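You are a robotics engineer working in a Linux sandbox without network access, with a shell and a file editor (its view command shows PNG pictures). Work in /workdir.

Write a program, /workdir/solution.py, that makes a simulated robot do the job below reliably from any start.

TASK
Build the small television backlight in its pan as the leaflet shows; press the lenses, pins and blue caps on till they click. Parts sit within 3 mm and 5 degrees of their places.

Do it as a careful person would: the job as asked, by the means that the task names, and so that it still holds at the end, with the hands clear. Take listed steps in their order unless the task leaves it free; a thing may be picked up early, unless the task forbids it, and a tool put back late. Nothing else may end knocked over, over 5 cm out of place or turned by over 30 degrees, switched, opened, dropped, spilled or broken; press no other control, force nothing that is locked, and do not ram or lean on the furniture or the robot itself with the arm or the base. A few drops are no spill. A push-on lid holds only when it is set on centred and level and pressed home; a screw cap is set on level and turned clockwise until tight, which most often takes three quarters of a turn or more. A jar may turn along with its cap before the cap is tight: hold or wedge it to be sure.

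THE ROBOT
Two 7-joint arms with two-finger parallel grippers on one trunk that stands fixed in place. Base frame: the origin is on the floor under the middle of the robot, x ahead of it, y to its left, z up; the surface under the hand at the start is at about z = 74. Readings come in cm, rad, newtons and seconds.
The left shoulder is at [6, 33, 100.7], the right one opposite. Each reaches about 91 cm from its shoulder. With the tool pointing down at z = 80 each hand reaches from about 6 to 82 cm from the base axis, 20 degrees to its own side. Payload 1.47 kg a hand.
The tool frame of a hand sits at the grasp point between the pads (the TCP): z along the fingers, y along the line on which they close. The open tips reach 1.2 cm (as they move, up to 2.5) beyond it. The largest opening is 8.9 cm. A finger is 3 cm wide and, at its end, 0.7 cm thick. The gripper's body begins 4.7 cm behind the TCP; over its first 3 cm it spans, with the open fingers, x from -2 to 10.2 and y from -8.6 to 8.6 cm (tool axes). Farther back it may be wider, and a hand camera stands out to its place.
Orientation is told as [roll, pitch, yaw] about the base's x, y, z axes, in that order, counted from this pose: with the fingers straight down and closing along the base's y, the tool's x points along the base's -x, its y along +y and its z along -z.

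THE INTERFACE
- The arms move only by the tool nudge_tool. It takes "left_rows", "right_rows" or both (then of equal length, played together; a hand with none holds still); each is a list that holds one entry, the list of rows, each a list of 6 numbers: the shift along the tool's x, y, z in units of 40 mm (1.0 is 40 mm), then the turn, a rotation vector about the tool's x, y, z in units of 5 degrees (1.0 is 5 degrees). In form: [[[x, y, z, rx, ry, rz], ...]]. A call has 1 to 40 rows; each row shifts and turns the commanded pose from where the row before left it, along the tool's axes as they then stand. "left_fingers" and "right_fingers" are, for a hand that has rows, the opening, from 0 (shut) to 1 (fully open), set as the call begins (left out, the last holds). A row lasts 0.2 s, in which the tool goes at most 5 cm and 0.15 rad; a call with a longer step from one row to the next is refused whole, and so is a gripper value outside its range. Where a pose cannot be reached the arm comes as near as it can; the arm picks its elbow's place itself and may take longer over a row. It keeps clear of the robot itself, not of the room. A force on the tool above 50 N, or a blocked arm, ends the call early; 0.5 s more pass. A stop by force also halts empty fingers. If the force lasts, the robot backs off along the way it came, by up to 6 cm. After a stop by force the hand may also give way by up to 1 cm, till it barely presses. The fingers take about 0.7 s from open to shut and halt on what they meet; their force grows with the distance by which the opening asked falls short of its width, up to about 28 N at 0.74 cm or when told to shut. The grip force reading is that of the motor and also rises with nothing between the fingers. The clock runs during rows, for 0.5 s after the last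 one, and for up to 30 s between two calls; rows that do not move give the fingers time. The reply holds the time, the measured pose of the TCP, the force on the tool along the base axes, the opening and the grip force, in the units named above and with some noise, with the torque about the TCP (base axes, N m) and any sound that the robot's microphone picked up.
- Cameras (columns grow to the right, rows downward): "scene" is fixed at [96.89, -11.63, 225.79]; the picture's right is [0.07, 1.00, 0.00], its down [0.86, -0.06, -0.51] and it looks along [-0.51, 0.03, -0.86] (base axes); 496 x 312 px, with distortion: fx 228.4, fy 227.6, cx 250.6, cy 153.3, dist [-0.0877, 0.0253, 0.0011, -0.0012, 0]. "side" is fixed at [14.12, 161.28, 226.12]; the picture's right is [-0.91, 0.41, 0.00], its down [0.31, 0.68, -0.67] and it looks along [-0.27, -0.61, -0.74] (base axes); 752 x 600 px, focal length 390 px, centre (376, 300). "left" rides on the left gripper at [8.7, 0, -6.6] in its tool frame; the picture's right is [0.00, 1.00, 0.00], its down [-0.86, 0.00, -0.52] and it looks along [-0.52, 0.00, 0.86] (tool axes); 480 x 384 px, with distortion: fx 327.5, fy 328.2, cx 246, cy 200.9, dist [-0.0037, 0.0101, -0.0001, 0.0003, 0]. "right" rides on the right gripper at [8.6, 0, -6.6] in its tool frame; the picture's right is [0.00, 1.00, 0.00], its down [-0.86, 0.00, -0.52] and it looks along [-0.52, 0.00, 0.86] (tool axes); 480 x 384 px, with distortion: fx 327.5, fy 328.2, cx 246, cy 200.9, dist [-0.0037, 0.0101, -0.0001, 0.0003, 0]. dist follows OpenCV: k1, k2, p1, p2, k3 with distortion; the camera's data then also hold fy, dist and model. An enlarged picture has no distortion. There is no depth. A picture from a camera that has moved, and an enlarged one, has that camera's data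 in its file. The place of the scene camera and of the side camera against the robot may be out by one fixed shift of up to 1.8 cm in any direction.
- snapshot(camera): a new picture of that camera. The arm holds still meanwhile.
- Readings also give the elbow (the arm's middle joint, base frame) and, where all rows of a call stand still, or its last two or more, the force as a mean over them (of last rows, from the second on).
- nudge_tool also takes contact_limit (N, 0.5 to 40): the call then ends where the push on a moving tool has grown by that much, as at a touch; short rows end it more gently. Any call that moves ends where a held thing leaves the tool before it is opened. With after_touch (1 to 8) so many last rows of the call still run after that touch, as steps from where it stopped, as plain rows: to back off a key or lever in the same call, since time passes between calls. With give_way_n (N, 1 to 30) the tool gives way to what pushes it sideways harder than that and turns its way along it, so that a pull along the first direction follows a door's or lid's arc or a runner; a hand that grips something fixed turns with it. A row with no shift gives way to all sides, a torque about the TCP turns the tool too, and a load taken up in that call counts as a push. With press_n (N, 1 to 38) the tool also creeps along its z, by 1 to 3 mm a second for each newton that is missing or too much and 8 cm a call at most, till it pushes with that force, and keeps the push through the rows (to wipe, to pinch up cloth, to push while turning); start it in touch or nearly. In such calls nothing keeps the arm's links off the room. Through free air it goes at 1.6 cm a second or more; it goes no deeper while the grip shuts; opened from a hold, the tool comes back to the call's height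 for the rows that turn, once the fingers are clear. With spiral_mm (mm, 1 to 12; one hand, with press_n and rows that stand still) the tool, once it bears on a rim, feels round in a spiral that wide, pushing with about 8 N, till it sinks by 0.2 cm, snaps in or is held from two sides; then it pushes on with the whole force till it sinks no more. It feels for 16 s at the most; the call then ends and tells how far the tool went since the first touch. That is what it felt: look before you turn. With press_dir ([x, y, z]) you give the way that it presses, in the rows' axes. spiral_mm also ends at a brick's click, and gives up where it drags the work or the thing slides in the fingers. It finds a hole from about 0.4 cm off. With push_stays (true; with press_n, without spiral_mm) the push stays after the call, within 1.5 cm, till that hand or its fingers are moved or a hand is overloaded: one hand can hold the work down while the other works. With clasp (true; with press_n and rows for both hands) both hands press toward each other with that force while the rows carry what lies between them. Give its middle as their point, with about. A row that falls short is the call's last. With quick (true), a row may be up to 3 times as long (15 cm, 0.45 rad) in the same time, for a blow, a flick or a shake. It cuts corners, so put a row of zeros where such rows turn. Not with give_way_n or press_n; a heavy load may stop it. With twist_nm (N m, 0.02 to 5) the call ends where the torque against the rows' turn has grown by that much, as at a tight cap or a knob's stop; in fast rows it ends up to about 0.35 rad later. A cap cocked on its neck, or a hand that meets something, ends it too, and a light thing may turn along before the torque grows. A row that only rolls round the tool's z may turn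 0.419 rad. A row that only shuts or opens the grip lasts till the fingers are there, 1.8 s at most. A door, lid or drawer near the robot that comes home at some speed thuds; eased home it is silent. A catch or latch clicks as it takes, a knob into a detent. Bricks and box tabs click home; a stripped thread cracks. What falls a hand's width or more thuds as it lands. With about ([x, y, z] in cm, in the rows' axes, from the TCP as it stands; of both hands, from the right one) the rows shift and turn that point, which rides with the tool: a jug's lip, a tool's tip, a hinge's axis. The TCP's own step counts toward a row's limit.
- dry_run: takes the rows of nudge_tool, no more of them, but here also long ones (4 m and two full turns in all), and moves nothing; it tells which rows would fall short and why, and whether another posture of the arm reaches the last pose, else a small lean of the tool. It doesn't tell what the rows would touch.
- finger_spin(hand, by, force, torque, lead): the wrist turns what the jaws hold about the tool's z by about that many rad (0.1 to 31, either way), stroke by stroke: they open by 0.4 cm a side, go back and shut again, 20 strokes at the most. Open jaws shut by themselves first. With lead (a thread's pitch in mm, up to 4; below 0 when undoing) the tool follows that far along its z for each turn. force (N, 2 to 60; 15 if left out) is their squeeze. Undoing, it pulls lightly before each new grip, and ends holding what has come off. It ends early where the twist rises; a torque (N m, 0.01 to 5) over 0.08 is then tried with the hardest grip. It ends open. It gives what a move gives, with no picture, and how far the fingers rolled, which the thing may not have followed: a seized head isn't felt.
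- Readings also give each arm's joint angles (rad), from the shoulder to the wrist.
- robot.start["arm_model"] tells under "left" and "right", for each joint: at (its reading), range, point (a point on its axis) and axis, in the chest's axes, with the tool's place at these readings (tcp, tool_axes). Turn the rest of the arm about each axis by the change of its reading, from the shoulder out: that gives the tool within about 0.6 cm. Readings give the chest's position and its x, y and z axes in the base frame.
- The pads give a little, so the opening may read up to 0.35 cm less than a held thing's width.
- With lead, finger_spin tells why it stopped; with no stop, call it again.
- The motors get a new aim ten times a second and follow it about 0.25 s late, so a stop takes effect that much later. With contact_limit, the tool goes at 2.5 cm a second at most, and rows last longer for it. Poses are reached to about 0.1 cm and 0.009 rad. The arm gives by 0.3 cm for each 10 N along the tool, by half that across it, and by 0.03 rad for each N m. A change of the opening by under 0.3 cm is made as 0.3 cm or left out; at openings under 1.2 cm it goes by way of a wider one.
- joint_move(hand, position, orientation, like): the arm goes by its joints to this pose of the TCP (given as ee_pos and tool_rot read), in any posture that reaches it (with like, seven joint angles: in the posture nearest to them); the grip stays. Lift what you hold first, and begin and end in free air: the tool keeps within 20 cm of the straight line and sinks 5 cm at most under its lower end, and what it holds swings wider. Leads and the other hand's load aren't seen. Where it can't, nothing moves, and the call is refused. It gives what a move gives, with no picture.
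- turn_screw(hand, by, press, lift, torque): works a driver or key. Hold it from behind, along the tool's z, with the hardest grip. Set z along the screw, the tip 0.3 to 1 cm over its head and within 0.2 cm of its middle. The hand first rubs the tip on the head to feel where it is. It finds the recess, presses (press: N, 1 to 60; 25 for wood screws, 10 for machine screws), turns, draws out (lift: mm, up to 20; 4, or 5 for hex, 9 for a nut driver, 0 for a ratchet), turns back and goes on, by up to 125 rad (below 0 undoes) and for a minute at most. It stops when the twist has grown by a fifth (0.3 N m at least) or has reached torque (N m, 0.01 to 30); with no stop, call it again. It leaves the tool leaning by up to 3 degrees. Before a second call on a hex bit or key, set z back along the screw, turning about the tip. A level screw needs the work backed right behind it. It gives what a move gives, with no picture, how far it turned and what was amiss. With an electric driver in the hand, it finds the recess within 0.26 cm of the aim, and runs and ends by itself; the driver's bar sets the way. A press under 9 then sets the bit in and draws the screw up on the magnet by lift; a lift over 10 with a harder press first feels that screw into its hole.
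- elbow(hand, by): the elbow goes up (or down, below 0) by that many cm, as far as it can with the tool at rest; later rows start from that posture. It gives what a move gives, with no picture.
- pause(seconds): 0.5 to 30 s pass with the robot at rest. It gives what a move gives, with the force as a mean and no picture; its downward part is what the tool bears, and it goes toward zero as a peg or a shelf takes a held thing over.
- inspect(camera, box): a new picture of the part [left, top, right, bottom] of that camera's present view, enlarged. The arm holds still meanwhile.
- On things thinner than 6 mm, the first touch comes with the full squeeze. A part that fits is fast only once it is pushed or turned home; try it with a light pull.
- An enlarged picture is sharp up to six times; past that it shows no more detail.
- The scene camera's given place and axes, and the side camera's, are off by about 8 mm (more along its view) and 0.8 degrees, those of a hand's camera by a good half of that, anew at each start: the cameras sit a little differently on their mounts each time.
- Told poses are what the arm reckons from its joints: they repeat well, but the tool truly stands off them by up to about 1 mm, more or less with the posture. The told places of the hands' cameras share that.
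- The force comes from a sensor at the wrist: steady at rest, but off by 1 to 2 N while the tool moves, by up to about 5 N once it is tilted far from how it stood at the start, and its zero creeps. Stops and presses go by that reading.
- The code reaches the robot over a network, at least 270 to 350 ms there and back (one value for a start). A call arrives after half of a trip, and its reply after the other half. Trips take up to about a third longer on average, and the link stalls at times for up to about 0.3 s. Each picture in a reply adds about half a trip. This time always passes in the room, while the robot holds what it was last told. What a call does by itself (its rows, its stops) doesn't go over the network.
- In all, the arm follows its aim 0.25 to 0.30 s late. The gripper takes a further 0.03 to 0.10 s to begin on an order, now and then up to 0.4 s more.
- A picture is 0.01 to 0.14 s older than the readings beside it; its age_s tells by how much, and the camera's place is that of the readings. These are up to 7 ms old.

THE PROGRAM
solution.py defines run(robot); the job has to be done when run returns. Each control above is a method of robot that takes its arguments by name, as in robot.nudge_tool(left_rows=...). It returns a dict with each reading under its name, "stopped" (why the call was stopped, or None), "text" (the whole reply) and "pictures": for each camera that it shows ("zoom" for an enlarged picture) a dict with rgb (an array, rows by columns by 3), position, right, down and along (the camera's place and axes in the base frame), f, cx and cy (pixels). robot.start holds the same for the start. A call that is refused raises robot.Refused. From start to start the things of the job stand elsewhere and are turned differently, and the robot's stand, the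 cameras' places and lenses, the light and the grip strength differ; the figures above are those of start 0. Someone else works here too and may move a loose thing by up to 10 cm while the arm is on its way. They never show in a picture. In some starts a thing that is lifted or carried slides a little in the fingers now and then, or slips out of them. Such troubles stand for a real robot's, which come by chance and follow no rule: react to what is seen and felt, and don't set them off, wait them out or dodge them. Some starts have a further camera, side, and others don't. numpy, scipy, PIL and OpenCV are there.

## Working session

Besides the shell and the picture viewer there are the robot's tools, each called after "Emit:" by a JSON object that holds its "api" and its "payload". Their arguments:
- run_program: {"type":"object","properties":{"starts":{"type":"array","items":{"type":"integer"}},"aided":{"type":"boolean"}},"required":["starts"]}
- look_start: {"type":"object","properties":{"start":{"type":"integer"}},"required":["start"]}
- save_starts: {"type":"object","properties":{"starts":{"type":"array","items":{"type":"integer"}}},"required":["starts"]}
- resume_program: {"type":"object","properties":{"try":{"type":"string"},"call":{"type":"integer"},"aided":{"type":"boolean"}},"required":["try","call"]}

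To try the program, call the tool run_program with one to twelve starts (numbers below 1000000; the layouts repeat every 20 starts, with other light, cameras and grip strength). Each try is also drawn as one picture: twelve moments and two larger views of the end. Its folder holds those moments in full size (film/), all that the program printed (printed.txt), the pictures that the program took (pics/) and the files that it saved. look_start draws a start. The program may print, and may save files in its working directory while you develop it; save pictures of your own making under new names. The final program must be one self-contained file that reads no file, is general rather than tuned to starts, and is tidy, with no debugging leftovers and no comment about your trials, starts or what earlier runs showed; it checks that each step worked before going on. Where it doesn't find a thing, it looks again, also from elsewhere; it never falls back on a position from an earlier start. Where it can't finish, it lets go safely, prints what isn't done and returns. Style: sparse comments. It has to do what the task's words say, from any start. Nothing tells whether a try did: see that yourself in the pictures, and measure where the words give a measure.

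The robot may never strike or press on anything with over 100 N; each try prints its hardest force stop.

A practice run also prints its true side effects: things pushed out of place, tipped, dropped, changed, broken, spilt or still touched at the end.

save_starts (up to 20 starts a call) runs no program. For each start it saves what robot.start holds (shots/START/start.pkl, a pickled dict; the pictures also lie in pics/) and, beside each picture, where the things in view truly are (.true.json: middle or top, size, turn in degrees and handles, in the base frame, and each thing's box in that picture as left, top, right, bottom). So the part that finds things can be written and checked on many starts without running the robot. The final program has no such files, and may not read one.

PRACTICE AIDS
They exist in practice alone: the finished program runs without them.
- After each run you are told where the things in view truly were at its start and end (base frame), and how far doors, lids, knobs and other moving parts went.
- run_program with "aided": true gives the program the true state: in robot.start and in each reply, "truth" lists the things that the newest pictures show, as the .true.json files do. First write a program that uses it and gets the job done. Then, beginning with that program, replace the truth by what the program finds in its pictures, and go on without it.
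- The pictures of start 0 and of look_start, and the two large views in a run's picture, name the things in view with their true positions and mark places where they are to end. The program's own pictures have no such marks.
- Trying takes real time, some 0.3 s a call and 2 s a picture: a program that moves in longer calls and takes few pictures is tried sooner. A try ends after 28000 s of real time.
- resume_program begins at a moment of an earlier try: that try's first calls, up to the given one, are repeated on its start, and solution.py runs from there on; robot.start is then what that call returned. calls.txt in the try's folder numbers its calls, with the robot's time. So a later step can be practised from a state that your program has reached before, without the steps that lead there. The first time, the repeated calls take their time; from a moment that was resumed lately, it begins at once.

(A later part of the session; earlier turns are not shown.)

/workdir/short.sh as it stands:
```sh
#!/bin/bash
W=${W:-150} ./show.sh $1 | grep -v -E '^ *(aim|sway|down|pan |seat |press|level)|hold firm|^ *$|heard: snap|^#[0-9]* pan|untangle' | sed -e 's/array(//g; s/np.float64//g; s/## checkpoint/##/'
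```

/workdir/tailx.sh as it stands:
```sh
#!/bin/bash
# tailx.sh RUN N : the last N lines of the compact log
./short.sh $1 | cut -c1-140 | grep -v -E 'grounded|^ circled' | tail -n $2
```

```bash
cd /workdir && for r in runs/*_start{11,31,51,71,91,111,131}; do [ -d $r ] && echo == $r && grep -v "^ *(pic" $r/printed.txt | grep -E "pick strip|drag|strip:|short|checkpoint" | head -14 | cut -c1-130; done 2>/dev/null | tail -75; cat src/28_bench.py | sed -n 1,128p
```

```text
== runs/011_start31
== runs/022_start71
## checkpoint 23 t 38 done 0
   pick strip left fit 1.0 [72.7  8.2 77.8] [-46.  19.  12.]
      short 0.01 False width 1.80 [0.3 0.5 0.9]
strip: it slipped out of the fingers
## checkpoint 46 t 93 done 0
   pick strip left fit 7.0 [55.   2.3 77.7] [10. 22. 13.]
      short -0.00 True width 1.80 [-0.4  1.4  3.7]
## checkpoint 65 t 134 done 0
   pick strip right fit 1.6 [57.6  5.4 77.4] [24. 22. -0.]
      short -0.06 False width 1.80 [0.2 0.7 0.7]
## checkpoint 90 t 182 done 1
   pick strip left fit 3.5 [68.6  3.1 76.7] [-17.  15.  -0.]
      short 0.18 True width 1.77 [0.6 1.  4.9]
## checkpoint 117 t 229 done 2
== runs/027_start71
## checkpoint 23 t 42 done 0
   pick strip left fit 2.6 [72.8  8.2 77.9] [-46.  18.  12.]
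      short -0.09 False width 1.80 [0.2 0.7 0.9]
## checkpoint 50 t 120 done 1
   pick strip left fit 4.7 [55.1  2.3 77.8] [10. 22. 13.]
      short -0.16 True width 1.80 [-0.1  1.5  3.5]
## checkpoint 70 t 156 done 1
   pick strip left fit 1.9 [57.6  5.3 77.5] [23. 22.  1.]
      short -0.05 False width 1.80 [ 0.3  0.7 -0.1]
## checkpoint 92 t 197 done 2
   pick strip right fit 3.1 [ 53.6 -27.9  76.7] [-8. 15.  0.]
      short 0.15 True width 1.77 [-1.   0.   7.5]
## checkpoint 116 t 241 done 3
      short -0.00 False width 1.77 [0.1 0.1 0.5]
== runs/031_start111
## checkpoint 23 t 43 done 0
   pick strip left fit 3.2 [73.5  7.8 77.7] [-46.  19.  13.]
      short -0.22 False width 1.80 [ 0.6 -0.1 -0.3]
## checkpoint 47 t 108 done 1
   pick strip left fit 4.0 [56.   2.7 77.7] [10. 22. 12.]
      short 0.05 True width 1.80 [ 0.9 -0.3  2.9]
## checkpoint 70 t 147 done 2
   pick strip left fit 1.3 [56.8  4.8 77.6] [17. 22. -0.]
      short 0.09 True width 1.80 [-1.6  2.1  4.4]
strip: it slipped out of the fingers
## checkpoint 101 t 202 done 2
   pick strip left fit 1.6 [ 63.7 -18.   77.3] [-0. 29.  0.]
      short 0.06 True width 1.80 [-0.3  0.6  3.2]
strip: it slipped out of the fingers
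== runs/036_start131
## checkpoint 24 t 46 done 0
strip: it isn't where it was seen
## checkpoint 38 t 99 done 0
   pick strip left fit 3.9 [55.8  2.7 77.7] [10. 22. 14.]
      short -0.01 True width 1.79 [ 1.  -1.7  2.6]
## checkpoint 61 t 146 done 1
   pick strip right fit 1.4 [57.7  5.5 77.5] [13. 22.  0.]
      short -0.10 False width 1.79 [0.1 0.2 0. ]
## checkpoint 88 t 198 done 2
   pick strip right fit 2.6 [66.7  4.4 76.7] [-26.  22.   0.]
      short 0.19 True width 1.77 [-0.1  0.   4.3]
## checkpoint 111 t 239 done 3
      short -0.06 False width 1.77 [-0.1 -0.4  0.2]
## checkpoint 133 t 282 done 4
== runs/037_start131
## checkpoint 24 t 43 done 0
      short 0.00 False width 2.39 [-0.1  0.2  0.1]
## checkpoint 38 t 97 done 0
      short -0.02 False width 2.39 [-0.1  0.   0.1]
## checkpoint 60 t 142 done 1
COUNTS = {PAN: 1, BOARD: 1, REST: 1, DIFFUSER: 1, FRAME: 1, REFLECTOR: 1, STRIP: 3, LENS: 6, PIN: 2, CAP: 4}


def distance(pose, point):
    return 0.0 if point is None else norm(flat(pose.p - point))


class Bench:
    """What is known of the work top and of the things on it."""

    def __init__(self, table):
        self.table = table
        self.things, self.doubtful, self.last_seen = [], [], {}
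        self.bare, self.covered = np.zeros((2,) + grid(CELL, 0).shape[:2], np.uint8)
        self.level = np.full(self.bare.shape, table, np.float32)
        self.ground = self.level

    def all(self, kind):
        return [t for t in self.things if t.kind is kind]

    def loose(self, kind):
        return [t for t in self.all(kind) if t.seat is None]

    def missing(self, kind):
        return COUNTS[kind] - len(self.all(kind))

    @property
    def pan(self):
        return self.all(PAN)[0]

    def move_pan(self, pose):
        self.pan.pose = pose
        for thing in self.things:
            if thing.seat is not None:
                thing.pose = pose @ thing.seat

    def heights(self, *without):
        return Heights(self.ground, [t for t in self.things if t not in without])

    @property
    def known(self):
        return self.bare | swell(self.covered, 1.2)

    @property
    def top(self):
        """Where there is bench to bear a thing."""
        return self.bare | (1 - swell(1 - swell(self.bare | self.covered, 1.0), 1.0)) & self.known

    def chart(self, views):
        """Takes whatever is neither bare bench nor a known thing, and lies behind the front edge, as an obstacle."""
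        self.bare |= bare_bench(views, self.table)
        self.covered |= Heights(self.level, self.things).z > self.table
        known = self.known
        strange = (1 - known) & np.maximum.accumulate(known, axis=0)
        strange = swell(1 - swell(1 - strange, 1.3), 1.3)
        depth = cv2.distanceTransform(strange, cv2.DIST_L2, 3) * CELL
        self.ground = self.level + strange * np.minimum(1.5 + 2.5 * depth, 12.0)

    def add(self, kind, poses):
        for pose in sorted(poses, key=lambda p: -p.score):
            thing = Thing(kind, pose)
            others = [t.middle for t in self.things if t.kind is kind or t.kind.round and kind.round]
            if kind is STRIP:
                others += [t.pose((u, 0, 0)) for t in self.all(kind) if t.seat is not None
                           and abs(wrap(t.pose.yaw - pose.yaw, 180)) < 10 for u in np.arange(-6.0, 6.1)]
            if self.missing(kind) > 0 and all(norm(flat(thing.middle - p)) > 0.9 for p in others):
                self.things.append(thing)
                if kind is DIFFUSER and pose.p[2] > self.table + 1 and not self.all(BLOCK):
                    self.things.append(Thing(BLOCK, pose))

    def pinning(self, thing):
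        """The loose frame, if it lies on the strip or against it."""
        frames = self.loose(FRAME) if thing.kind is STRIP else []
        return next((t for t in frames if Heights(self.level, [t]).gap(thing.pose(STRIP.solid)) < -0.4), None)

    def forget(self, thing):
        """Gives up a thing that isn't at its place; what shows there counts for less from now on."""
        self.things.remove(thing)
        self.last_seen[thing.kind] = thing.middle if thing.measured or thing.lost_at is None else thing.lost_at
        if not thing.measured:
            self.doubtful.append((thing.kind, thing.middle))

    def failures(self, kind, point, within=1.5):
        return sum(k is kind and norm(flat(point - p)) < within for k, p in self.doubtful)

    def find(self, views, kind, thorough=False, about=None, floor=0.5):
        """Adds the things of a kind that the views show; thorough also looks on and under other things."""
        if self.missing(kind) <= 0:
            return
        if kind.round:
            if kind is LENS and self.all(BOARD):
                self.add(kind, find_on_stands(views, self.all(BOARD)[0].pose))
            found = self.find_round(views, kind, True, about) if self.missing(kind) > 0 else []
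            if thorough and sum(pose.score > 0.68 for pose in found) < self.missing(kind):
                found += self.find_round(views, kind, False, about)
            self.add(kind, [pose for pose in found if pose.score + 0.005 * distance(pose, about) > floor])
        elif kind is STRIP:
            for search in (find_strips, find_overturned_strips, functools.partial(find_covered_strips, heights=self.heights())):
                if self.missing(kind) > 0:
                    self.add(kind, [pose for pose in search(views, self.table) if self.failures(kind, pose.p, 4.0) < 2])
        else:
            taken = [t.pose.p for t in self.things if COUNTS.get(t.kind) == 1 and not (thorough and t.kind is PAN)]
            self.add(kind, find_large(views, kind, self.table, [] if thorough else taken))

    def find_round(self, views, kind, shaded, about):
        heights = Heights(self.level, self.things)
        placed = [t.middle for t in self.things if t.kind.round and (t.kind is kind or t.kind is not LENS or t.seat is None)]
        known, strange = self.known, self.ground > self.level

        def likely(guess):
            round_it = cells(guess(ring(0, 0, 0, 1.6)[:, :3]))
            apart = all(norm(flat(p - q)) > 0.9 for p in placed for q in getattr(guess, "places", [guess.p]))
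            return apart and known[round_it].mean() > 0.4 and strange[round_it].mean() < 0.2

        guesses = filter(likely, round_guesses(views, kind, heights, self.table, shaded))
        found = list(filter(likely, faint_spots(views, heights, self.table))) if kind is not CAP and not shaded else []
        cleared = functools.lru_cache(None)(lambda view: heights.without_edges(view) if kind is LENS else view)
        for guess in sorted(guesses, key=lambda g: -g.score / (8 + distance(g, about)))[:12 if shaded else 20]:
            fits = []
            for p in guess.places:
                others = [v for v in showing(views, kind, guess, 6) if v is not guess.view]
                near = [v for v in others if heights.in_sight(p + ring(0, 0, 0.2, 0.5)[:, :3], v.pose.p) > 0.6] or others
                fits.append(fit_round([cleared(view) for view in [guess.view] + near[:2]], kind, p, p[2] - 0.6))
                fits[-1].score -= unlikely(heights, fits[-1](kind.middle))
            found.append(max(fits, key=lambda pose: pose.score))
        for pose in found:
            pose.score -= 0.1 * self.failures(kind, pose(kind.middle)) + 0.005 * distance(pose, about)
        return found
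```

```bash
cd /workdir && grep -v "^ *(pic" runs/039_start148/printed.txt | cut -c1-200 | tail -28; echo ======; ./tailx.sh 039_start142 110
```

```text
      hold firm 0.59 [-0.   -0.09  0.  ] 0.0 loose 0.61 [ 0.01 -0.01  0.13] [0. 0. 0.]
      hold firm 0.60 [-0. -0.  0.] 0.0 loose 0.63 [0.03 0.07 0.12] [0. 0. 0.]
      pan 0.92 [ 0.   -0.02  0.07] -0.06 0.13
      seat 0.81 [0.02 0.02 0.  ]
      aim [66. 15. -0.] [-0.01  0.05 -0.02] [-0.06  0.15 -0.02]
      down 0.11
         (nudge_tool 436: ['heard: snap'])
      pressed [ 2.4  1.1 24.2] [ 77.92 -28.63  77.68]
      press True [-0.06 -0.09 -0.07]
## checkpoint 439 t 800 done 9
      large 0.89 [80.38  0.76 74.  ] 0.17600755404753424
      level 0.88 [80.38  0.76 74.  ]
   pick reflector right fit 3.2 [73.8  1.6 77.4] [ 82.  -0. -26.]
      short 0.02 False width 0.07 [-0.3  0.5  0.8]
      hold firm 0.29 [ 0.03 -0.09  0.  ] -0.11 loose 0.88 [ 0.02 -0.04  0.13] [-1.06 -0.19  0.35]
         (nudge_tool 449: ['stopped in row 13 (right hand): the held thing left the tool; the commanded pose is now the measured one'])
reflector: it slipped out of the fingers
   search reflector []
   search reflector []
   search reflector []
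## checkpoint 513 t 920 done 9
   search reflector []
   search reflector []
   search reflector []



                                                                                                                                                                                                        
======
#86 #87 round .89 1 .89 [58.4 21.52 75.71] [58.4 21.52 75.72]
 pick lens left fit 2.4 [59. 21.4 78.3] [-10. 15. -.]
 short .07 False width 1.71 [-.9 .3 -.1]
## 317 t 672 done 4
#91 #92 round .89 0 .89 [53.48 21.42 75.8 ] [53.48 21.42 75.8 ]
 pick lens right fit 2.4 [53.8 21.9 78.4] [50. 15. -.]
 short .05 False width 1.77 [-1.1 -.6 .3]
## 342 t 717 done 5
#96 #97 round .86 0 .86 [58.45 25.46 75.84] [58.45 25.46 75.83]
 pick lens left fit 3.0 [59. 25.4 78.4] [-10. 15. .]
 short -.02 False width 1.71 [-.6 .8 -.2]
## 364 t 756 done 6
#101 #102 round .9 0 .89 [53.51 25.42 75.82] [53.51 25.42 75.82]
 pick lens right fit 2.9 [53.9 25.9 78.4] [50. 15. .]
 short -.02 False width 1.77 [-1.1 -.9 .5]
## 389 t 799 done 7
#106 #107 round .82 0 .82 [58.43 29.39 75.66] [58.43 29.39 75.67]
 pick lens left fit 3.4 [58.6 29.5 78.4] [30. 25. -.]
 short -.03 False width 1.71 [-.6 .3 -.3]
## 415 t 840 done 8
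#111 #112 round .89 0 .89 [53.45 29.44 75.73] [53.45 29.44 75.74]
 pick lens right fit 3.4 [53.6 29.6 78.4] [50. 25. .]
 short -.02 False width 1.77 [-1. -1.3 .9]
## 439 t 886 done 9
#116 large .92 [76.59 32.4 74. ] .19
 pick reflector left fit 4.0 [69.7 28.8 77.4] [-93. -. 26.]
 short .02 False width .09 [-.2 .7 -.2]
#119 lit 0
 seated .88 pan .93 [[.05, .04, .06], [.02, .04, .09], [.05, .1, .01], [.02, .1, .04]]
## 460 t 927 done 10
#120 #121 round .87 106 .87 [47. 1.14 74.45] [46.99 1.14 74.46]
 pick pin right turn 11.9 [45.7 1.3 76.6] [172. -. .]
 short -.02 False width .84 [ . .1 -1.1]
 set down [54.52 2.99 77.09] [-45. 68. -.] 37.88
## 480 t 981 done 10
#123 #124 round .85 39 .85 [55.41 2.16 74.95] [55.41 2.15 74.97]
 pick pin left fit 2.8 [56.6 1.2 77.1] [-38. -8. .]
 short .04 False width .84 [-.1 .7 -.1]
## 519 t 1054 done 11
#131 #132 #133 #134 #135 #136 #137 #138 #139 #140 search pin []
#141 #142 #143 #144 #145 #146 #147 #148 #149 #150 #151 #152 #153 #154 #155 #156 #157 search pin [([ 74.4, -14.4, 74.8]), .49)]
 TRUE? ([69.9, -9.1, 75.6], 0, -178.0) False
#158 #159 round .34 130 .26 [ 74.05 -13.92 75.32] [ 74.06 -13.89 75.34]
 TRUE ([77.8, .2, 74.5], 106, 151.0)
pin: it isn't where it was seen
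## 584 t 1200 done 11
#160 #161 #162 search pin []
#163 #164 #165 #166 #167 #168 #169 #170 #171 #172 search pin []
#173 #174 #175 #176 #177 #178 #179 #180 #181 #182 #183 #184 #185 #186 #187 #188 #189 search pin [([74.4, 2.6, 74.8]), .39)]
 TRUE? ([77.8, .2, 74.5], 106, 151.0) ([77.8, .2, 74.5], 106, 151.0)
#190 #191 round .29 107 .24 [74.09 1.76 75.85] [74.1 1.57 75.37]
 TRUE ([77.8, .2, 74.5], 106, 151.0)
pin: it isn't where it was seen
## 656 t 1376 done 11
#192 #193 #194 search pin []
#195 #196 #197 #198 #199 #200 #201 #202 #203 #204 search pin []
#205 #206 #207 #208 #209 #210 #211 #212 #213 #214 #215 #216 #217 #218 #219 #220 #221 search pin [([ 64.8, -14.4, 74.8]), .43)]
 TRUE? ([77.8, .2, 74.5], 106, 151.0) ([77.8, .2, 74.5], 106, 151.0)
#222 #223 round .19 53 .25 [ 66.46 -14.09 75.29] [ 66.6 -14.03 75.68]
 TRUE ([77.8, .2, 74.5], 106, 151.0)
pin: it isn't where it was seen
## 728 t 1552 done 11
#224 #225 #226 search pin []
#227 #228 #229 #230 #231 #232 #233 #234 #235 #236 search pin []
#237 #238 #239 #240 #241 #242 #243 #244 #245 #246 #247 #248 #249 #250 #251 #252 #253 search pin [([ 74.6, -14.4, 74.8]), .38)]
 TRUE? ([77.8, .2, 74.5], 106, 151.0) ([77.8, .2, 74.5], 106, 151.0)
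#254 #255 round .25 69 .18 [ 74.16 -13.6 75.37] [ 74.17 -13.47 75.73]
 TRUE ([77.8, .2, 74.5], 106, 151.0)
pin: it isn't where it was seen
## 797 t 1724 done 11
#256 #257 #258 search pin []
#259 #260 #261 #262 #263 #264 #265 #266 #267 #268 search pin []
#269 #270 #271 #272 #273 #274 #275 #276 #277 #278 #279 #280 #281 #282 #283 #284 #285 search pin [([ 75.1, -16.6, 76.7]), (.39))]
 TRUE? ([77.8, .2, 74.5], 106, 151.0) ([77.8, .2, 74.5], 106, 151.0)
#286 #287 round .35 41 .35 [ 75.74 -16.33 77.48] [ 75.73 -16.3 77.61]
 TRUE ([77.8, .2, 74.5], 106, 151.0)
pin: it isn't where it was seen
## 868 t 1901 done 11
#288 #289 #290 search pin []
#291 #292 #293 #294 #295 #296 #297 #298 #299 #300 search pin []
#301 #302 #303 #304 #305 #306 #307 #308 #309 #310 #311 #312 #313 #314 #315 #316 #317 search pin [([75.4, 5. , 76.7]), .37)]
 TRUE? ([77.8, .2, 74.5], 106, 151.0) ([77.8, .2, 74.5], 106, 151.0)
#318 #319 round .38 100 .37 [76.53 3.86 77.27] [76.5 3.87 77.22]
 TRUE ([77.8, .2, 74.5], 106, 151.0)
pin: it isn't where it was seen
## 937 t 2068 done 11
#320 #321 #322 search pin []
#323 #324 #325 #326 #327 #328 #329 #330 #331 #332 search pin []
#333 #334 #335 #336 #337 #338 (nudge_tool 981: ['right hand out of reach, approached as far as the arm can: row 14 (row 14: joint 1 at its e
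#339 #340 #341 #342 #343 #344 #345 #346 #347 #348 #349 search pin [([ 75.4, -17.2, 76.7]), .35)]
 TRUE? ([77.8, .2, 74.5], 106, 151.0) ([77.8, .2, 74.5], 106, 151.0)
#350 #351 round .41 45 .37 [ 75.31 -16.28 76.99] [ 75.33 -16.17 77.6 ]
 TRUE ([77.8, .2, 74.5], 106, 151.0)
pin: there is no room for the fingers
## 1009 t 2236 done 11
#352 #353 round .4 177 .4 [ 76.33 -16.43 75.96] [ 76.38 -16.44 76.2 ]
 TRUE ([77.8, .2, 74.5], 106, 151.0)
pin: there is no room for the fingers
## 1013 t 2250 done 11
#354 #355 round .46 88 .32 [ 75.18 -16.16 77.75] [ 75.1 -16.18 77.25]
 TRUE ([77.8, .2, 74.5], 106, 151.0)
 pick pin right shift 20.5 [ 73.6 -16.5 79.9] [13. 54. .]
 short -.03 False width .00 [-1.4 -2.5 2. ]
pin: the fingers didn't close on it
## 1026 t 2285 done 11
#356 #357 round .38 106 .32 [ 76.08 -16.76 76.67] [ 76.19 -16.88 77.21]
 TRUE ([77.8, .2, 74.5], 106, 151.0)
pin: there is no room for the fingers
dev abort
 END {'pin': 1, 'diffuser': 1, 'frame': 1, 'cap': 4}
```

```bash
cd /workdir && cat src/40_moves.py src/26_survey.py
```

```text
SWEEPS = [[(76, 30), (50, 30), (50, 6), (76, 6), (76, -12), (50, -12), (50, -34), (76, -34), (76, -56), (50, -56)],
          [(82, 42), (62, 42), (44, 42), (44, 18), (63, 18), (84, 18), (83, -3), (63, -3), (44, -3), (44, -24),
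           (63, -24), (84, -24), (84, -45), (63, -45), (44, -45), (55, -66), (76, -66)]]


class Crew:
    """The two arms over the bench: getting about and looking."""

    def __init__(self, robot):
        self.robot = robot
        self.arms = [Arm(robot, "left"), Arm(robot, "right")]
        self.bench = Bench(74.0)
        self.busy = None
        self.troubles = (Setback, robot.Refused, ValueError, IndexError, cv2.error)

    def nearest(self, point):
        return min(self.arms, key=lambda arm: norm(flat(point - arm.shoulder)))

    def rest_pose(self, arm):
        return Pose((55, 58 * arm.sign, self.bench.table + 21), aim(20 * arm.sign, 15))

    def park(self):
        arm, self.busy = self.busy, None
        if arm and not self.cross(arm, self.rest_pose(arm)):
            self.untangle(arm)

    def untangle(self, arm):
        """Brings the joints back to the middle of their range, by way of a pose with the upper arm upright."""
        rest = self.rest_pose(arm)
        self.cross(arm, rest.shifted(vec(-6, -3 * arm.sign, 1)), margin=4.0)
        arm.rise(max(0.0, self.bench.table + 18 - arm.goal.p[2]), 2.0)
        try:
            arm.unwind(rest)
        except self.robot.Refused:
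            print(f"the {arm.side} arm keeps its posture")

    def cross(self, arm, goal, width=None, margin=1.6):
        """Takes the hand and its load up, across and down, clear of everything; returns whether it got there."""
        heights = self.bench.heights(arm.load)
        wide = max(arm.width, width or 0)
        near, far = hand_points(round(wide, 1), round(wide, 1))
        gaps = []
        for pose in [arm.goal] + arm.path(arm.goal, goal, 2.0):
            gaps += [heights.gap(pose(near[::3]), True), heights.gap(pose(far), True)]
            if arm.load:
                gaps.append(heights.gap((pose @ arm.hold)(arm.load.kind.underside), True))
        lift = max(0.0, margin - min(gaps)) * UP
        start = arm.goal.shifted(lift)
        if wide > arm.width + 3 and gaps[0] < 4:
            arm.move(start.shifted(2 * UP), step=2.0)
        rise = arm.path(arm.goal, start, 1.5) + [start] if start.p[2] > arm.goal.p[2] + 0.2 else []
        arm.play(rise + arm.path(start, goal.shifted(lift), 3.0 if arm.load else 4.5), width=width)
        arm.check_load()
        if norm(flat(arm.at.p - goal.p)) > 1.5 or norm(rotvec_of(arm.at.R @ goal.R.T)) > 0.15:
            return False
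        if norm(arm.goal.p - goal.p) > 0.01:
            arm.move(goal, step=1.5)
            arm.check_load()
        return arm.is_at(goal)

    def travel(self, arm, goal, width=None):
        if self.busy is not arm:
            self.park()
        self.busy = arm
        if goal.p[2] < self.bench.table + 15 and (abs(arm.joints[2]) > 1.9 or abs(arm.joints[4]) > 2.4) and not arm.load:
            print("      untangle", arm.joints)  # DEV
            self.untangle(arm)
        if not self.cross(arm, goal, width):
            print("      fell short", arm.at.p - goal.p, arm.joints)  # DEV
            self.untangle(arm)
            if not self.cross(arm, goal, width, 2.5):
                arm.unreached.append(goal)
                raise Setback("the arm can't get there")

    def overview(self, places, distance=32):
        """A view from above of each place."""
        views = {arm: [] for arm in self.arms}
        for x, y in places:
            point = vec(x, y, self.bench.table)
            arm = self.nearest(point)
            tries = [arm.facing(point, az, tilt, distance) for az, tilt in ((0, 31), (arm.bearing(point), 38), (arm.bearing(point), 50))]
            pose = next((p for p, cost in zip(tries, arm.strain(*stack(tries))) if cost < 1.5), tries[-1])
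            if self.busy is not arm:
                self.park()
            self.busy = arm
            if not self.cross(arm, pose, OPEN) and norm(arm.at.p - pose.p) > 5:
                self.untangle(arm)
                self.cross(arm, pose, OPEN)
            views[arm].append(arm.picture())
        for arm, own in views.items():
            if own and not arm.calibrated:
                arm.calibrate(own)
        return [view for own in views.values() for view in own]

    def survey(self):
        for arm in self.arms:
            arm.unwind(Pose((44, 47 * arm.sign, self.bench.table + 24), aim(0, 25)))
        bench, views = self.bench, []
        for sweep in SWEEPS:
            views += self.overview(sweep)
            for kind in COUNTS:
                if kind is LENS:
                    bench.chart(views)
                bench.find(views, kind)
            if not any(bench.missing(kind) for kind in (PAN, STRIP, REFLECTOR, DIFFUSER, FRAME)):
                break
        bench.chart(views)

    def search(self, kind):
        """Looks for parts of this kind, first where one got lost and then all over the bench; returns whether any turned up."""
        bench, views, known = self.bench, [], len(self.bench.all(kind))
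        nearby, misled, about = [], 0, bench.last_seen.get(kind)
        if about is not None:
            misled = bench.failures(kind, about, 16.0)
            middle = vec(np.clip(about[0], 48, 80), about[1], 0)
            nearby = [[(middle + rot_z(az + 50 * misled) @ (5.5 * EX))[:2] for az in (120, 0, -120)]]
        for sweep in nearby + SWEEPS:
            close = len(sweep) == 3 and kind.round
            fresh = self.overview(sweep, 25 if close else 32)
            views += fresh
            bench.find(views, kind, True, about, 0.33 if sweep is SWEEPS[-1] else 0.5 + 0.035 * misled * close)
            print("   search", kind.name, [(t.pose.p.round(1), round(t.pose.score, 2)) for t in bench.all(kind)[known:]])  # DEV
            for thing in bench.all(kind)[known:]:
                thing.lost_at = about
            if len(bench.all(kind)) > known:
                bench.chart(fresh)
                return True
        return False
def plan_views(views, step, z, blur=0.0):
    """Each view laid flat at height z: its colours, where it has any, and where it looks the most steeply."""
    points = grid(step, z)
    layers, slants = [], []
    for view in views:
        uv = view.project(points)
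        valid = view.holds(uv, 1) & ((points - view.pose.p) @ view.pose.axis > 5)
        valid = cv2.erode(valid.astype(np.uint8), np.ones((5, 5), np.uint8)) > 0
        layers.append((view.sample(uv, blur), valid))
        slants.append(np.where(valid, np.linalg.norm((points - view.pose.p)[..., :2], axis=-1), 1e3))
    steepest = np.argmin(slants, axis=0)
    return [(image, valid, valid & (steepest == k)) for k, (image, valid) in enumerate(layers)]


def peaks(score, radius, count, floor):
    score = score.astype(np.float32)
    top = (score >= cv2.dilate(score, np.ones((2 * radius + 1,) * 2, np.uint8))) & (score > floor)
    return sorted(map(tuple, np.argwhere(top)), key=lambda k: -score[k])[:count]


def outlines(views, kind, table, count, hue=(0.5, 0.35, 0.15), step=0.2):
    """Places and turns at which the kind's outline shows best in this hue."""
    z = table + kind.level
    slope = np.zeros(grid(step, z).shape[:2] + (2,), np.float32)
    for image, _, mine in plan_views(views, step, z, 0.8):
        grey = image @ np.float32(hue)
        slope[mine] = np.stack([cv2.Sobel(grey, cv2.CV_32F, *d, scale=0.25) for d in ((0, 1), (1, 0))], -1)[mine]
    slope /= np.sqrt(np.sum(slope ** 2, -1, keepdims=True) + 8.0 ** 2)
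    ways = [np.maximum(slope @ np.float32([np.cos(a), np.sin(a)]), 0) ** 4 for a in np.arange(24) * np.pi / 12]
    ways += [np.maximum(ways[k], ways[(k + 12) % 24]) for k in range(24)]
    pad, (nx, ny) = int(16 / step), slope.shape[:2]
    ways = [np.pad(cv2.blur(cv2.dilate(w, np.ones((3, 3), np.uint8)), (3, 3)), pad) for w in ways]
    rows = kind.shape.edges(1e3 * UP)
    rows = rows[::max(1, len(rows) // 90)]
    best, turns = np.zeros((nx, ny), np.float32), np.zeros((nx, ny))
    for yaw in np.arange(0, kind.period, 3.0):
        cells = np.round(rows[:, :3] @ rot_z(yaw).T / step).astype(int) + pad
        bins = np.round((np.degrees(np.arctan2(rows[:, 4], rows[:, 3])) + yaw + np.where(rows[:, 6] < 0, -90, 90)) / 15)
        score = np.zeros((nx, ny), np.float32)
        for (i, j, _), k in zip(cells, bins.astype(int) % 24 + 24 * (rows[:, 6] == 0)):
            score += ways[k][i:i + nx, j:j + ny]
        turns[score > best] = yaw
        best = np.maximum(best, score)
    return [lying(*(AREA[0] + step * np.array(k)), table, turns[k]) for k in peaks(best / len(rows), 4, count, 0.2)]


def showing(views, kind, pose, count=4):
    """The views that show the most of a thing, the nearest first."""
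    corners = pose(np.vstack([kind.hull, kind.middle]))
    shares = [np.mean(v.holds(v.project(corners))) for v in views]
    order = sorted(range(len(views)), key=lambda k: norm(views[k].pose.p - pose.p) - 20 * shares[k])
    return [views[k] for k in order if shares[k] > 0.3][:count]


def find_large(views, kind, table, taken=()):
    """The best fit of a large kind, away from the places that others have taken."""
    found = []
    for guess in [g for g in outlines(views, kind, table, 16) if all(norm(flat(g.p - p)) > 6 for p in taken)][:6]:
        for base in (2.0, 0.0) if kind is DIFFUSER else (0.0,):
            near = showing(views, kind, guess.shifted(base * UP))
            if near:
                p = near[0].at_height(near[0].project(guess.p + kind.level * UP), table + kind.level - (kind is DIFFUSER) * (2 - base))
                found.append(fit(near, kind.shape, Pose(flat(p) + (table + base) * UP, guess.R),
                                 (0.5, 0.5, 0.1, 0.4, 0.4, 2.5), (0.9, 0.35, 0.15)))
    return sorted([pose for pose in found if pose.score > 0.5 and pose.seen > 0.4], key=lambda pose: -pose.score)[:1]


YELLOW, BLUE, WHITE, ON_WOOD = vec(0.5, 0.5, -1.0), vec(-1.0, 0.0, 1.0), vec(0.55, 0.0, 0.45), vec(-0.2, 0.0, 1.0)


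def spots(view, hue, radius, z, floor, spare=0, skip=None):
    """Pixels that stand out in this hue against a ring round them, of which so many twelfths may be alike."""
    scale = view.f[0] / norm(view.at_height(view.c, z) - view.pose.p)
    shrink = min(1.0, 10.0 / (radius * scale))
    image = cv2.resize(view.rgb, None, fx=shrink, fy=shrink, interpolation=cv2.INTER_AREA)
    r = radius * scale * shrink
    field = cv2.GaussianBlur(np.log(image.astype(np.float32) + 10) @ np.float32(hue), (0, 0), 0.12 * r)
    pad, (h, w) = int(r) + 1, field.shape
    if skip is not None and not skip.all():
        skip = cv2.resize(skip.astype(np.uint8), (w, h)) > 0
        field[skip] = np.median(field[~skip])
    wide = np.pad(field, pad, mode="edge")
    offsets = [np.round(pad + r * vec(np.cos(a), np.sin(a))).astype(int) for a in np.arange(12) * np.pi / 6]
    excess = field - np.sort([wide[i:i + h, j:j + w] for i, j in offsets], axis=0)[-1 - spare]
    score = cv2.GaussianBlur(np.maximum(excess, 0), (0, 0), 0.15 * r)
    found = [((vec(j, i) + 0.5) / shrink - 0.5, float(score[i, j])) for i, j in peaks(score, int(0.4 * r), 60, floor)]
    return [(uv, strength) for uv, strength in found if view.holds(uv, 2)]


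def clutter(view, radius):
    """How much edges, however faint, run all ways within this many pixels."""
    grey = cv2.GaussianBlur(np.log(view.rgb.astype(np.float32) + 30).mean(2), (0, 0), 0.7)
    x, y = [cv2.Sobel(grey, cv2.CV_32F, *d) for d in ((1, 0), (0, 1))]
    size = np.hypot(x, y)
    weight = (cv2.dilate(view.hidden, np.ones((3, 3), np.uint8)) == 0) / (size ** 2 + (3 * np.median(size) + 0.01) ** 2)
    xx, xy, yy = [cv2.GaussianBlur(a * weight, (0, 0), 0.55 * radius) for a in (x * x, x * y, y * y)]
    return ((xx + yy) / 2 - np.hypot((xx - yy) / 2, xy)).astype(np.float32)


def tint(views, points, hue):
    """The mean hue at each of the points, over the views that show it."""
    total, count = 0, 0
    for view in views:
        uv = view.project(points)
        total = total + np.log(view.sample(uv[None], 0.5)[0] + 10) @ hue * view.holds(uv)
        count = count + view.holds(uv)
    return np.where(count > 0, total / np.maximum(count, 1), np.nan)


def lit(views, pose):
    """How many of a strip's two LEDs stand out in yellow."""
    yellow = tint(views, pose([(u + d, 0, 0.25) for u in (-2.7, 2.7) for d in (0, -0.7, 0.7)]), YELLOW).reshape(2, 3)
    return int(np.sum(yellow[:, 0] - np.fmax(yellow[:, 1], yellow[:, 2]) > 0.2))


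def shows_back(views, pose):
    """Whether a plain cream band lies here, unlike the ground on either side of it."""
    rows = [pose([(u, v, 0.16) for u in np.arange(-4, 4.1, 0.2)]) for v in (0, -0.6, 0.6, -1.35, 1.35)]
    bands = [tint(views, points, YELLOW) for points in rows]
    own, seen = np.fmax(bands[1], bands[2]), np.isfinite(bands[0] + bands[1] + bands[2])
    if seen.sum() < 23 or np.sum(bands[0] - own > 0.2) > 1 or not -0.1 < np.median(own[seen]) < 0.3:
        return False
    steps = [np.nanmedian(np.r_[bands[0] - side, 0]) for side in bands[3:]]
    return np.nanmedian(tint(views, rows[0], WHITE)) > 4.9 and all(step > 0.05 or step < -0.15 for step in steps)


def led_pairs(views, table):
    guesses = []
    for view in views:
        leds = [(view.at_height(uv, table + 1.0), s) for uv, s in spots(view, YELLOW, 0.55, table + 1.0, 0.15, 1)]
        for k, (a, first) in enumerate(leds):
            for b, second in leds[:k]:
                if 4.2 < norm(b - a) < 6.2:
                    guess = Pose((a + b) / 2, rot_z(heading(b - a)))
                    guess.score, guess.view = min(first, second), view
                    guesses.append(guess)
    return distinct(guesses, 0.6, 8)


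def find_strips(views, table):
    guesses = led_pairs(views, table)
    for guess in outlines(views, STRIP, table, 12):
        guess = guess.shifted(STRIP.level * UP)
        guesses += [guess] if showing(views, STRIP, guess) else []
    found = []
    for guess in guesses:
        near = showing(views, STRIP, guess, 3) or [guess.view]
        source = getattr(guess, "view", near[0])
        for z in (0.0, 0.7, 1.5):
            p = source.at_height(source.project(guess.p), table + z + 0.2) - 0.2 * UP
            for shape, least in ((STRIP.shape, 1), (STRIP_FRONT, 2)):
                pose = fit(near, shape, Pose(p, guess.R), (0.3, 0.3, 0.4, 10, 10, 3), (0.7, 0.35, 0.2, 0.12))
                pose.lit = lit(near, pose)
                if pose.lit >= least and pose.p[2] > table - 0.4 and pose.score > 0.7 - 0.2 * pose.lit:
                    pose.score += 0.3 * (pose.lit - 2)
                    found.append(pose)
                    break
    sure = distinct([pose for pose in found if pose.lit == 2], 1.0, 15)
    return distinct(sure + [p for p in found if all(norm(flat(p.p - q.p)) > 2.2 for q in sure)], 1.0, 15)


def find_overturned_strips(views, table):
    found = []
    for guess in outlines(views, STRIP, table, 10, 4 * YELLOW) + outlines(views, STRIP, table, 10):
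        near = showing(views, STRIP, guess, 3)
        for z in (0.1, 0.8, 1.7) if near else ():
            p = near[0].at_height(near[0].project(guess.p + STRIP.level * UP), table + z + 0.2) - 0.2 * UP
            pose = fit(near, STRIP_BACK, Pose(p, guess.R), (0.4, 0.4, 0.4, 10, 10, 3), (0.8, 0.35, 0.2, 0.12))
            if pose.score > 0.58 and pose.p[2] > table - 0.4 and shows_back(near, pose):
                found.append(overturned(pose))
    return distinct(found, 2.5)


def overturned(pose, over=OVERTURN):
    other = pose @ over
    other.score = pose.score
    return other


def find_covered_strips(views, table, heights):
    """Strips of which only a part shows between other things."""
    open_views = [copy.copy(view) for view in views]
    for view in open_views:
        view.hidden = view.hidden | heights.shade(view, table)
    found = []
    for guess in outlines(views, STRIP, table, 60):
        near = showing(open_views, STRIP, guess, 3)
        if near and np.mean(heights.at(guess(STRIP.solid)) > table + 0.05) < 0.75:
            pose = fit(near, STRIP.shape, guess, (0.5, 0.5, 0.05, 1, 1, 3), (0.9, 0.35, 0.15))
            middle, sides = [pose([(u, v, 0.16) for u in np.arange(-5, 5, 0.3) for v in (-half, half)]) for half in (0.55, 1.3)]
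            steps = tint(near, middle, WHITE) - tint(near, sides, WHITE)
            cream = (steps > 0.25) & (tint(near, middle, YELLOW) > -0.1)
            if pose.score > 0.55 and cream.sum() > max(12, 0.8 * np.isfinite(steps).sum()):
                found.append(pose)
    return distinct(found, 2.0)


def distinct(poses, apart, turned=180):
    kept = []
    for pose in sorted(poses, key=lambda p: -p.score):
        if all(norm(flat(pose.p - q.p)) > apart or abs(wrap(pose.yaw - q.yaw, 180)) > turned for q in kept):
            kept.append(pose)
    return kept


def bare_bench(views, table):
    """Where some view shows the bench's own colour, which has less red than anything that stands on it."""
    bare = np.zeros(grid(2 * CELL, table).shape[:2], bool)
    for image, valid, _ in plan_views(views, 2 * CELL, table, 1.0):
        red = np.log((image[..., 0] + 10) / (image[..., 1] + 10))
        if valid.any():
            bare |= valid & (red < np.percentile(red[valid], 15) + 0.11) & (image[..., 1] > 35)
    return cv2.resize(bare.astype(np.uint8), None, fx=2, fy=2, interpolation=cv2.INTER_NEAREST)


def stances(kind):
    """Turns from which to start the fit of a round part."""
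    leans = {PIN: (0, 40, 75, 106, 180), LENS: (0, 25, 55, 90, 125, 155, 180), CAP: (0, 90, 180)}[kind]
    return [rot_z(az) @ rot_y(lean) for lean in leans for az in (range(0, 360, 30) if lean % 180 else (0,))]


def resting(kind, rot, point, z):
    """The pose with the part's middle over the point and its lowest spot at height z."""
    r, h = exposed(kind, rot).shape.r, exposed(kind, rot).shape.z
    low = np.min(h * rot[2, 2] - r * np.sqrt(max(0.0, 1 - rot[2, 2] ** 2)))
    return Pose(vec(*(point - rot @ kind.middle)[:2], z - low), rot)


def silhouette(view, kind, pose):
    mask = np.zeros(view.rgb.shape[:2], np.uint8)
    rings = [view.project(pose(ring(0, 0, z, r)[:, :3])) for r, z in zip(kind.shape.r, kind.shape.z)]
    for a, b in zip(rings, rings[1:]):
        cv2.fillConvexPoly(mask, cv2.convexHull(np.round(np.clip(8 * np.vstack([a, b]), -3e4, 3e4)).astype(np.int32)), 1, shift=3)
    return mask


def overlap(views, kind, pose):
    """How well the part's silhouette matches a patch of its own colour; white in the shade shows by its want of blue."""
    shares = []
    for view in views:
        inside = silhouette(view, exposed(kind, pose.R), pose)
        reach = int(0.4 * view.f[0] / norm(pose.p - view.pose.p)) + 1
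        about = cv2.dilate(inside, np.ones((2 * reach + 1,) * 2, np.uint8)) > view.hidden
        inside = inside[about] > 0
        if inside.sum() > 20 and (~inside).sum() > 20:
            values = np.log(view.rgb[about] + 10.0) @ np.transpose([BLUE] if kind is CAP else [WHITE, -BLUE, ON_WOOD])
            own, other = np.percentile(values[inside], 60, axis=0), np.median(values[~inside], axis=0)
            telling = own[0] > 0.35 if kind is CAP else np.array([True, True, other[1] > 0.35])
            patch = (values > other + np.maximum(0.4 * (own - other), 0.08)) & telling
            shares.append(np.max(patch[inside].sum(0) / (inside.sum() + patch[~inside].sum(0))))
    return float(np.mean(shares)) if shares else 0.0


def likeness(views, kind, pose):
    """How sure a fit of a round part is; a clear lens on a white ground shows by its edges alone."""
    patch = overlap(views, kind, pose)
    if kind is not LENS:
        return float(np.sqrt(pose.score * patch))
    edges = 0.2 + 0.85 * pose.all_round
    return edges if pale(views, pose(kind.middle)) else float(np.sqrt(edges * min(edges, patch)))


def unlikely(heights, middle):
    """By how much less a round part is believed in here: astride an edge, on a ledge or inside a fitted one."""
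    astride = np.ptp(heights.at(middle + disc(0.4, 0.0))) > 0.7
    perched = np.mean(heights.at(middle + disc(1.0, 0.0)) < middle[2] - 2.2) > 0.1
    inside = any(t.kind.round and t.seat is not None and norm(t.middle - middle) < 1.0 for t in heights.things)
    return 0.08 * (astride or perched) + 0.5 * inside


def pale(views, point):
    """Whether the spot is about as bright as the brightest round it, as a hole or the bench is not."""
    inside, outside = [tint(views, point + ring(0, 0, 0, r)[:, :3], WHITE) for r in (0.6, 1.25)]
    return np.nanmedian(np.r_[inside, -9]) > np.nanpercentile(np.r_[outside, -9], 70) - 0.3


def fit_round(views, kind, point, base, known=None):
    """The best pose of a round part that the first view shows at this point, resting at about this height."""
    uv, fits = views[0].project(point), []
    for rot in stances(kind):
        shown = exposed(kind, rot)
        pose = resting(kind, rot, point, base)
        pose = resting(kind, rot, views[0].at_height(uv, pose(shown.middle)[2]), base)
        lean = 0.5 if abs(rot[2, 2]) > 0.99 else 8.0
        fits.append(fit(views[:2], shown.shape, pose, (0.2, 0.2, 0.1, lean, lean, 10), (0.45, 0.2), 120))
    fits = sorted(fits[1:-1], key=lambda f: -f.score * f.seen ** 0.5)[:5] + [fits[0], fits[-1]] + ([] if known is None else [known])
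    fits = [fit(views, exposed(kind, f.R).shape, f, (0.1, 0.1, 0.1, 3, 3, 5), (0.2, 0.1), 120) for f in fits]
    for pose in fits:
        pose.score = likeness(views, kind, pose)
    return max(fits, key=lambda f: f.score)


def sighted(view, uv, heights, table):
    """The middles that a round part may have if it shows at this pixel and rests on what is known to stand there."""
    ray = view.at_height(np.tile(uv, (40, 1)), table + 0.6 + np.linspace(3.9, 0, 40)[:, None])
    borne = np.r_[False, ray[:-1, 2] - 0.6 <= heights.at(ray[:-1]), True]
    return ray[borne[1:] & ~borne[:-1]]


def round_guesses(views, kind, heights, table, shaded):
    """Spots that have a round kind's size and hue, the clearest first; shaded leaves out what is known."""
    guesses = []
    hue, radius = (BLUE, 1.15) if kind is CAP else (WHITE, 1.5)
    wood, parts = heights.only(BOARD, REST), heights.only(STRIP, LENS, REFLECTOR, FRAME)
    for view in views:
        skip = (view.hidden > 0) | (shaded and heights.shade(view, table))
        found = [(spot, not shaded) for spot in spots(view, hue, radius, table + 0.6, 0.14, 3, skip)]
        if kind is not CAP and wood.shade(view, table).any():
            skip = ~wood.shade(view, table) | (shaded and parts.shade(view, table))
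            found += [((uv, 0.7 * strength), True) for uv, strength in spots(view, ON_WOOD, radius, table + 1.4, 0.17, 3, skip)]
        for (uv, strength), raised in found:
            places = sighted(view, uv, heights, table) if raised else [view.at_height(uv, table + 0.6)]
            guess = Pose(places[-1])
            guess.score, guess.view, guess.places = strength, view, places
            guesses.append(guess)
    return distinct(guesses, 0.8)


def faint_spots(views, heights, table):
    """Where edges on a white part belong to nothing that is known; only a close look can tell what lies there."""
    points = grid(0.2, 0.0)
    points[..., 2] = heights.at(points) + 0.5
    white = heights.only(PAN, REFLECTOR, DIFFUSER)
    total = count = 0
    for view in views:
        uv = view.project(points)
        field = clutter(heights.without_edges(view), 0.9 * view.f[0] / (view.pose.p[2] - table))
        seen = view.holds(uv, 6) & (unit(points - view.pose.p) @ view.pose.axis > 0.6)
        total = total + seen * cv2.remap(field, np.clip(uv, 0, 2000).astype(np.float32), None, cv2.INTER_LINEAR)
        count = count + seen
    score = total / (count + 0.5) * (white.at(points) > table)
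    guesses = []
    for k in peaks(score, 5, 12, 0.04):
        guess = Pose(points[k] - 0.5 * UP)
        guess.score = 0.42 + 1.2 * min(float(score[k]), 0.16)
        guesses += [guess] if pale(views, points[k]) else []
    return guesses


def find_on_stands(views, board):
    """The lenses that sit on their stands on the peg board."""
    found = []
    for u, v in STANDS + [(2.0, -2.5), (2.0, 2.5)]:
        guess = Pose(board((u, v, 1.4)))
        near = showing(views, LENS, guess, 3)
        pose = fit(near, LENS.shape, guess, (0.2, 0.2, 0.05, 0, 0, 0), (0.35, 0.15)) if near else None
        if pose and overlap(near, LENS, pose) > 0.5:
            found.append(pose)
    return found
```

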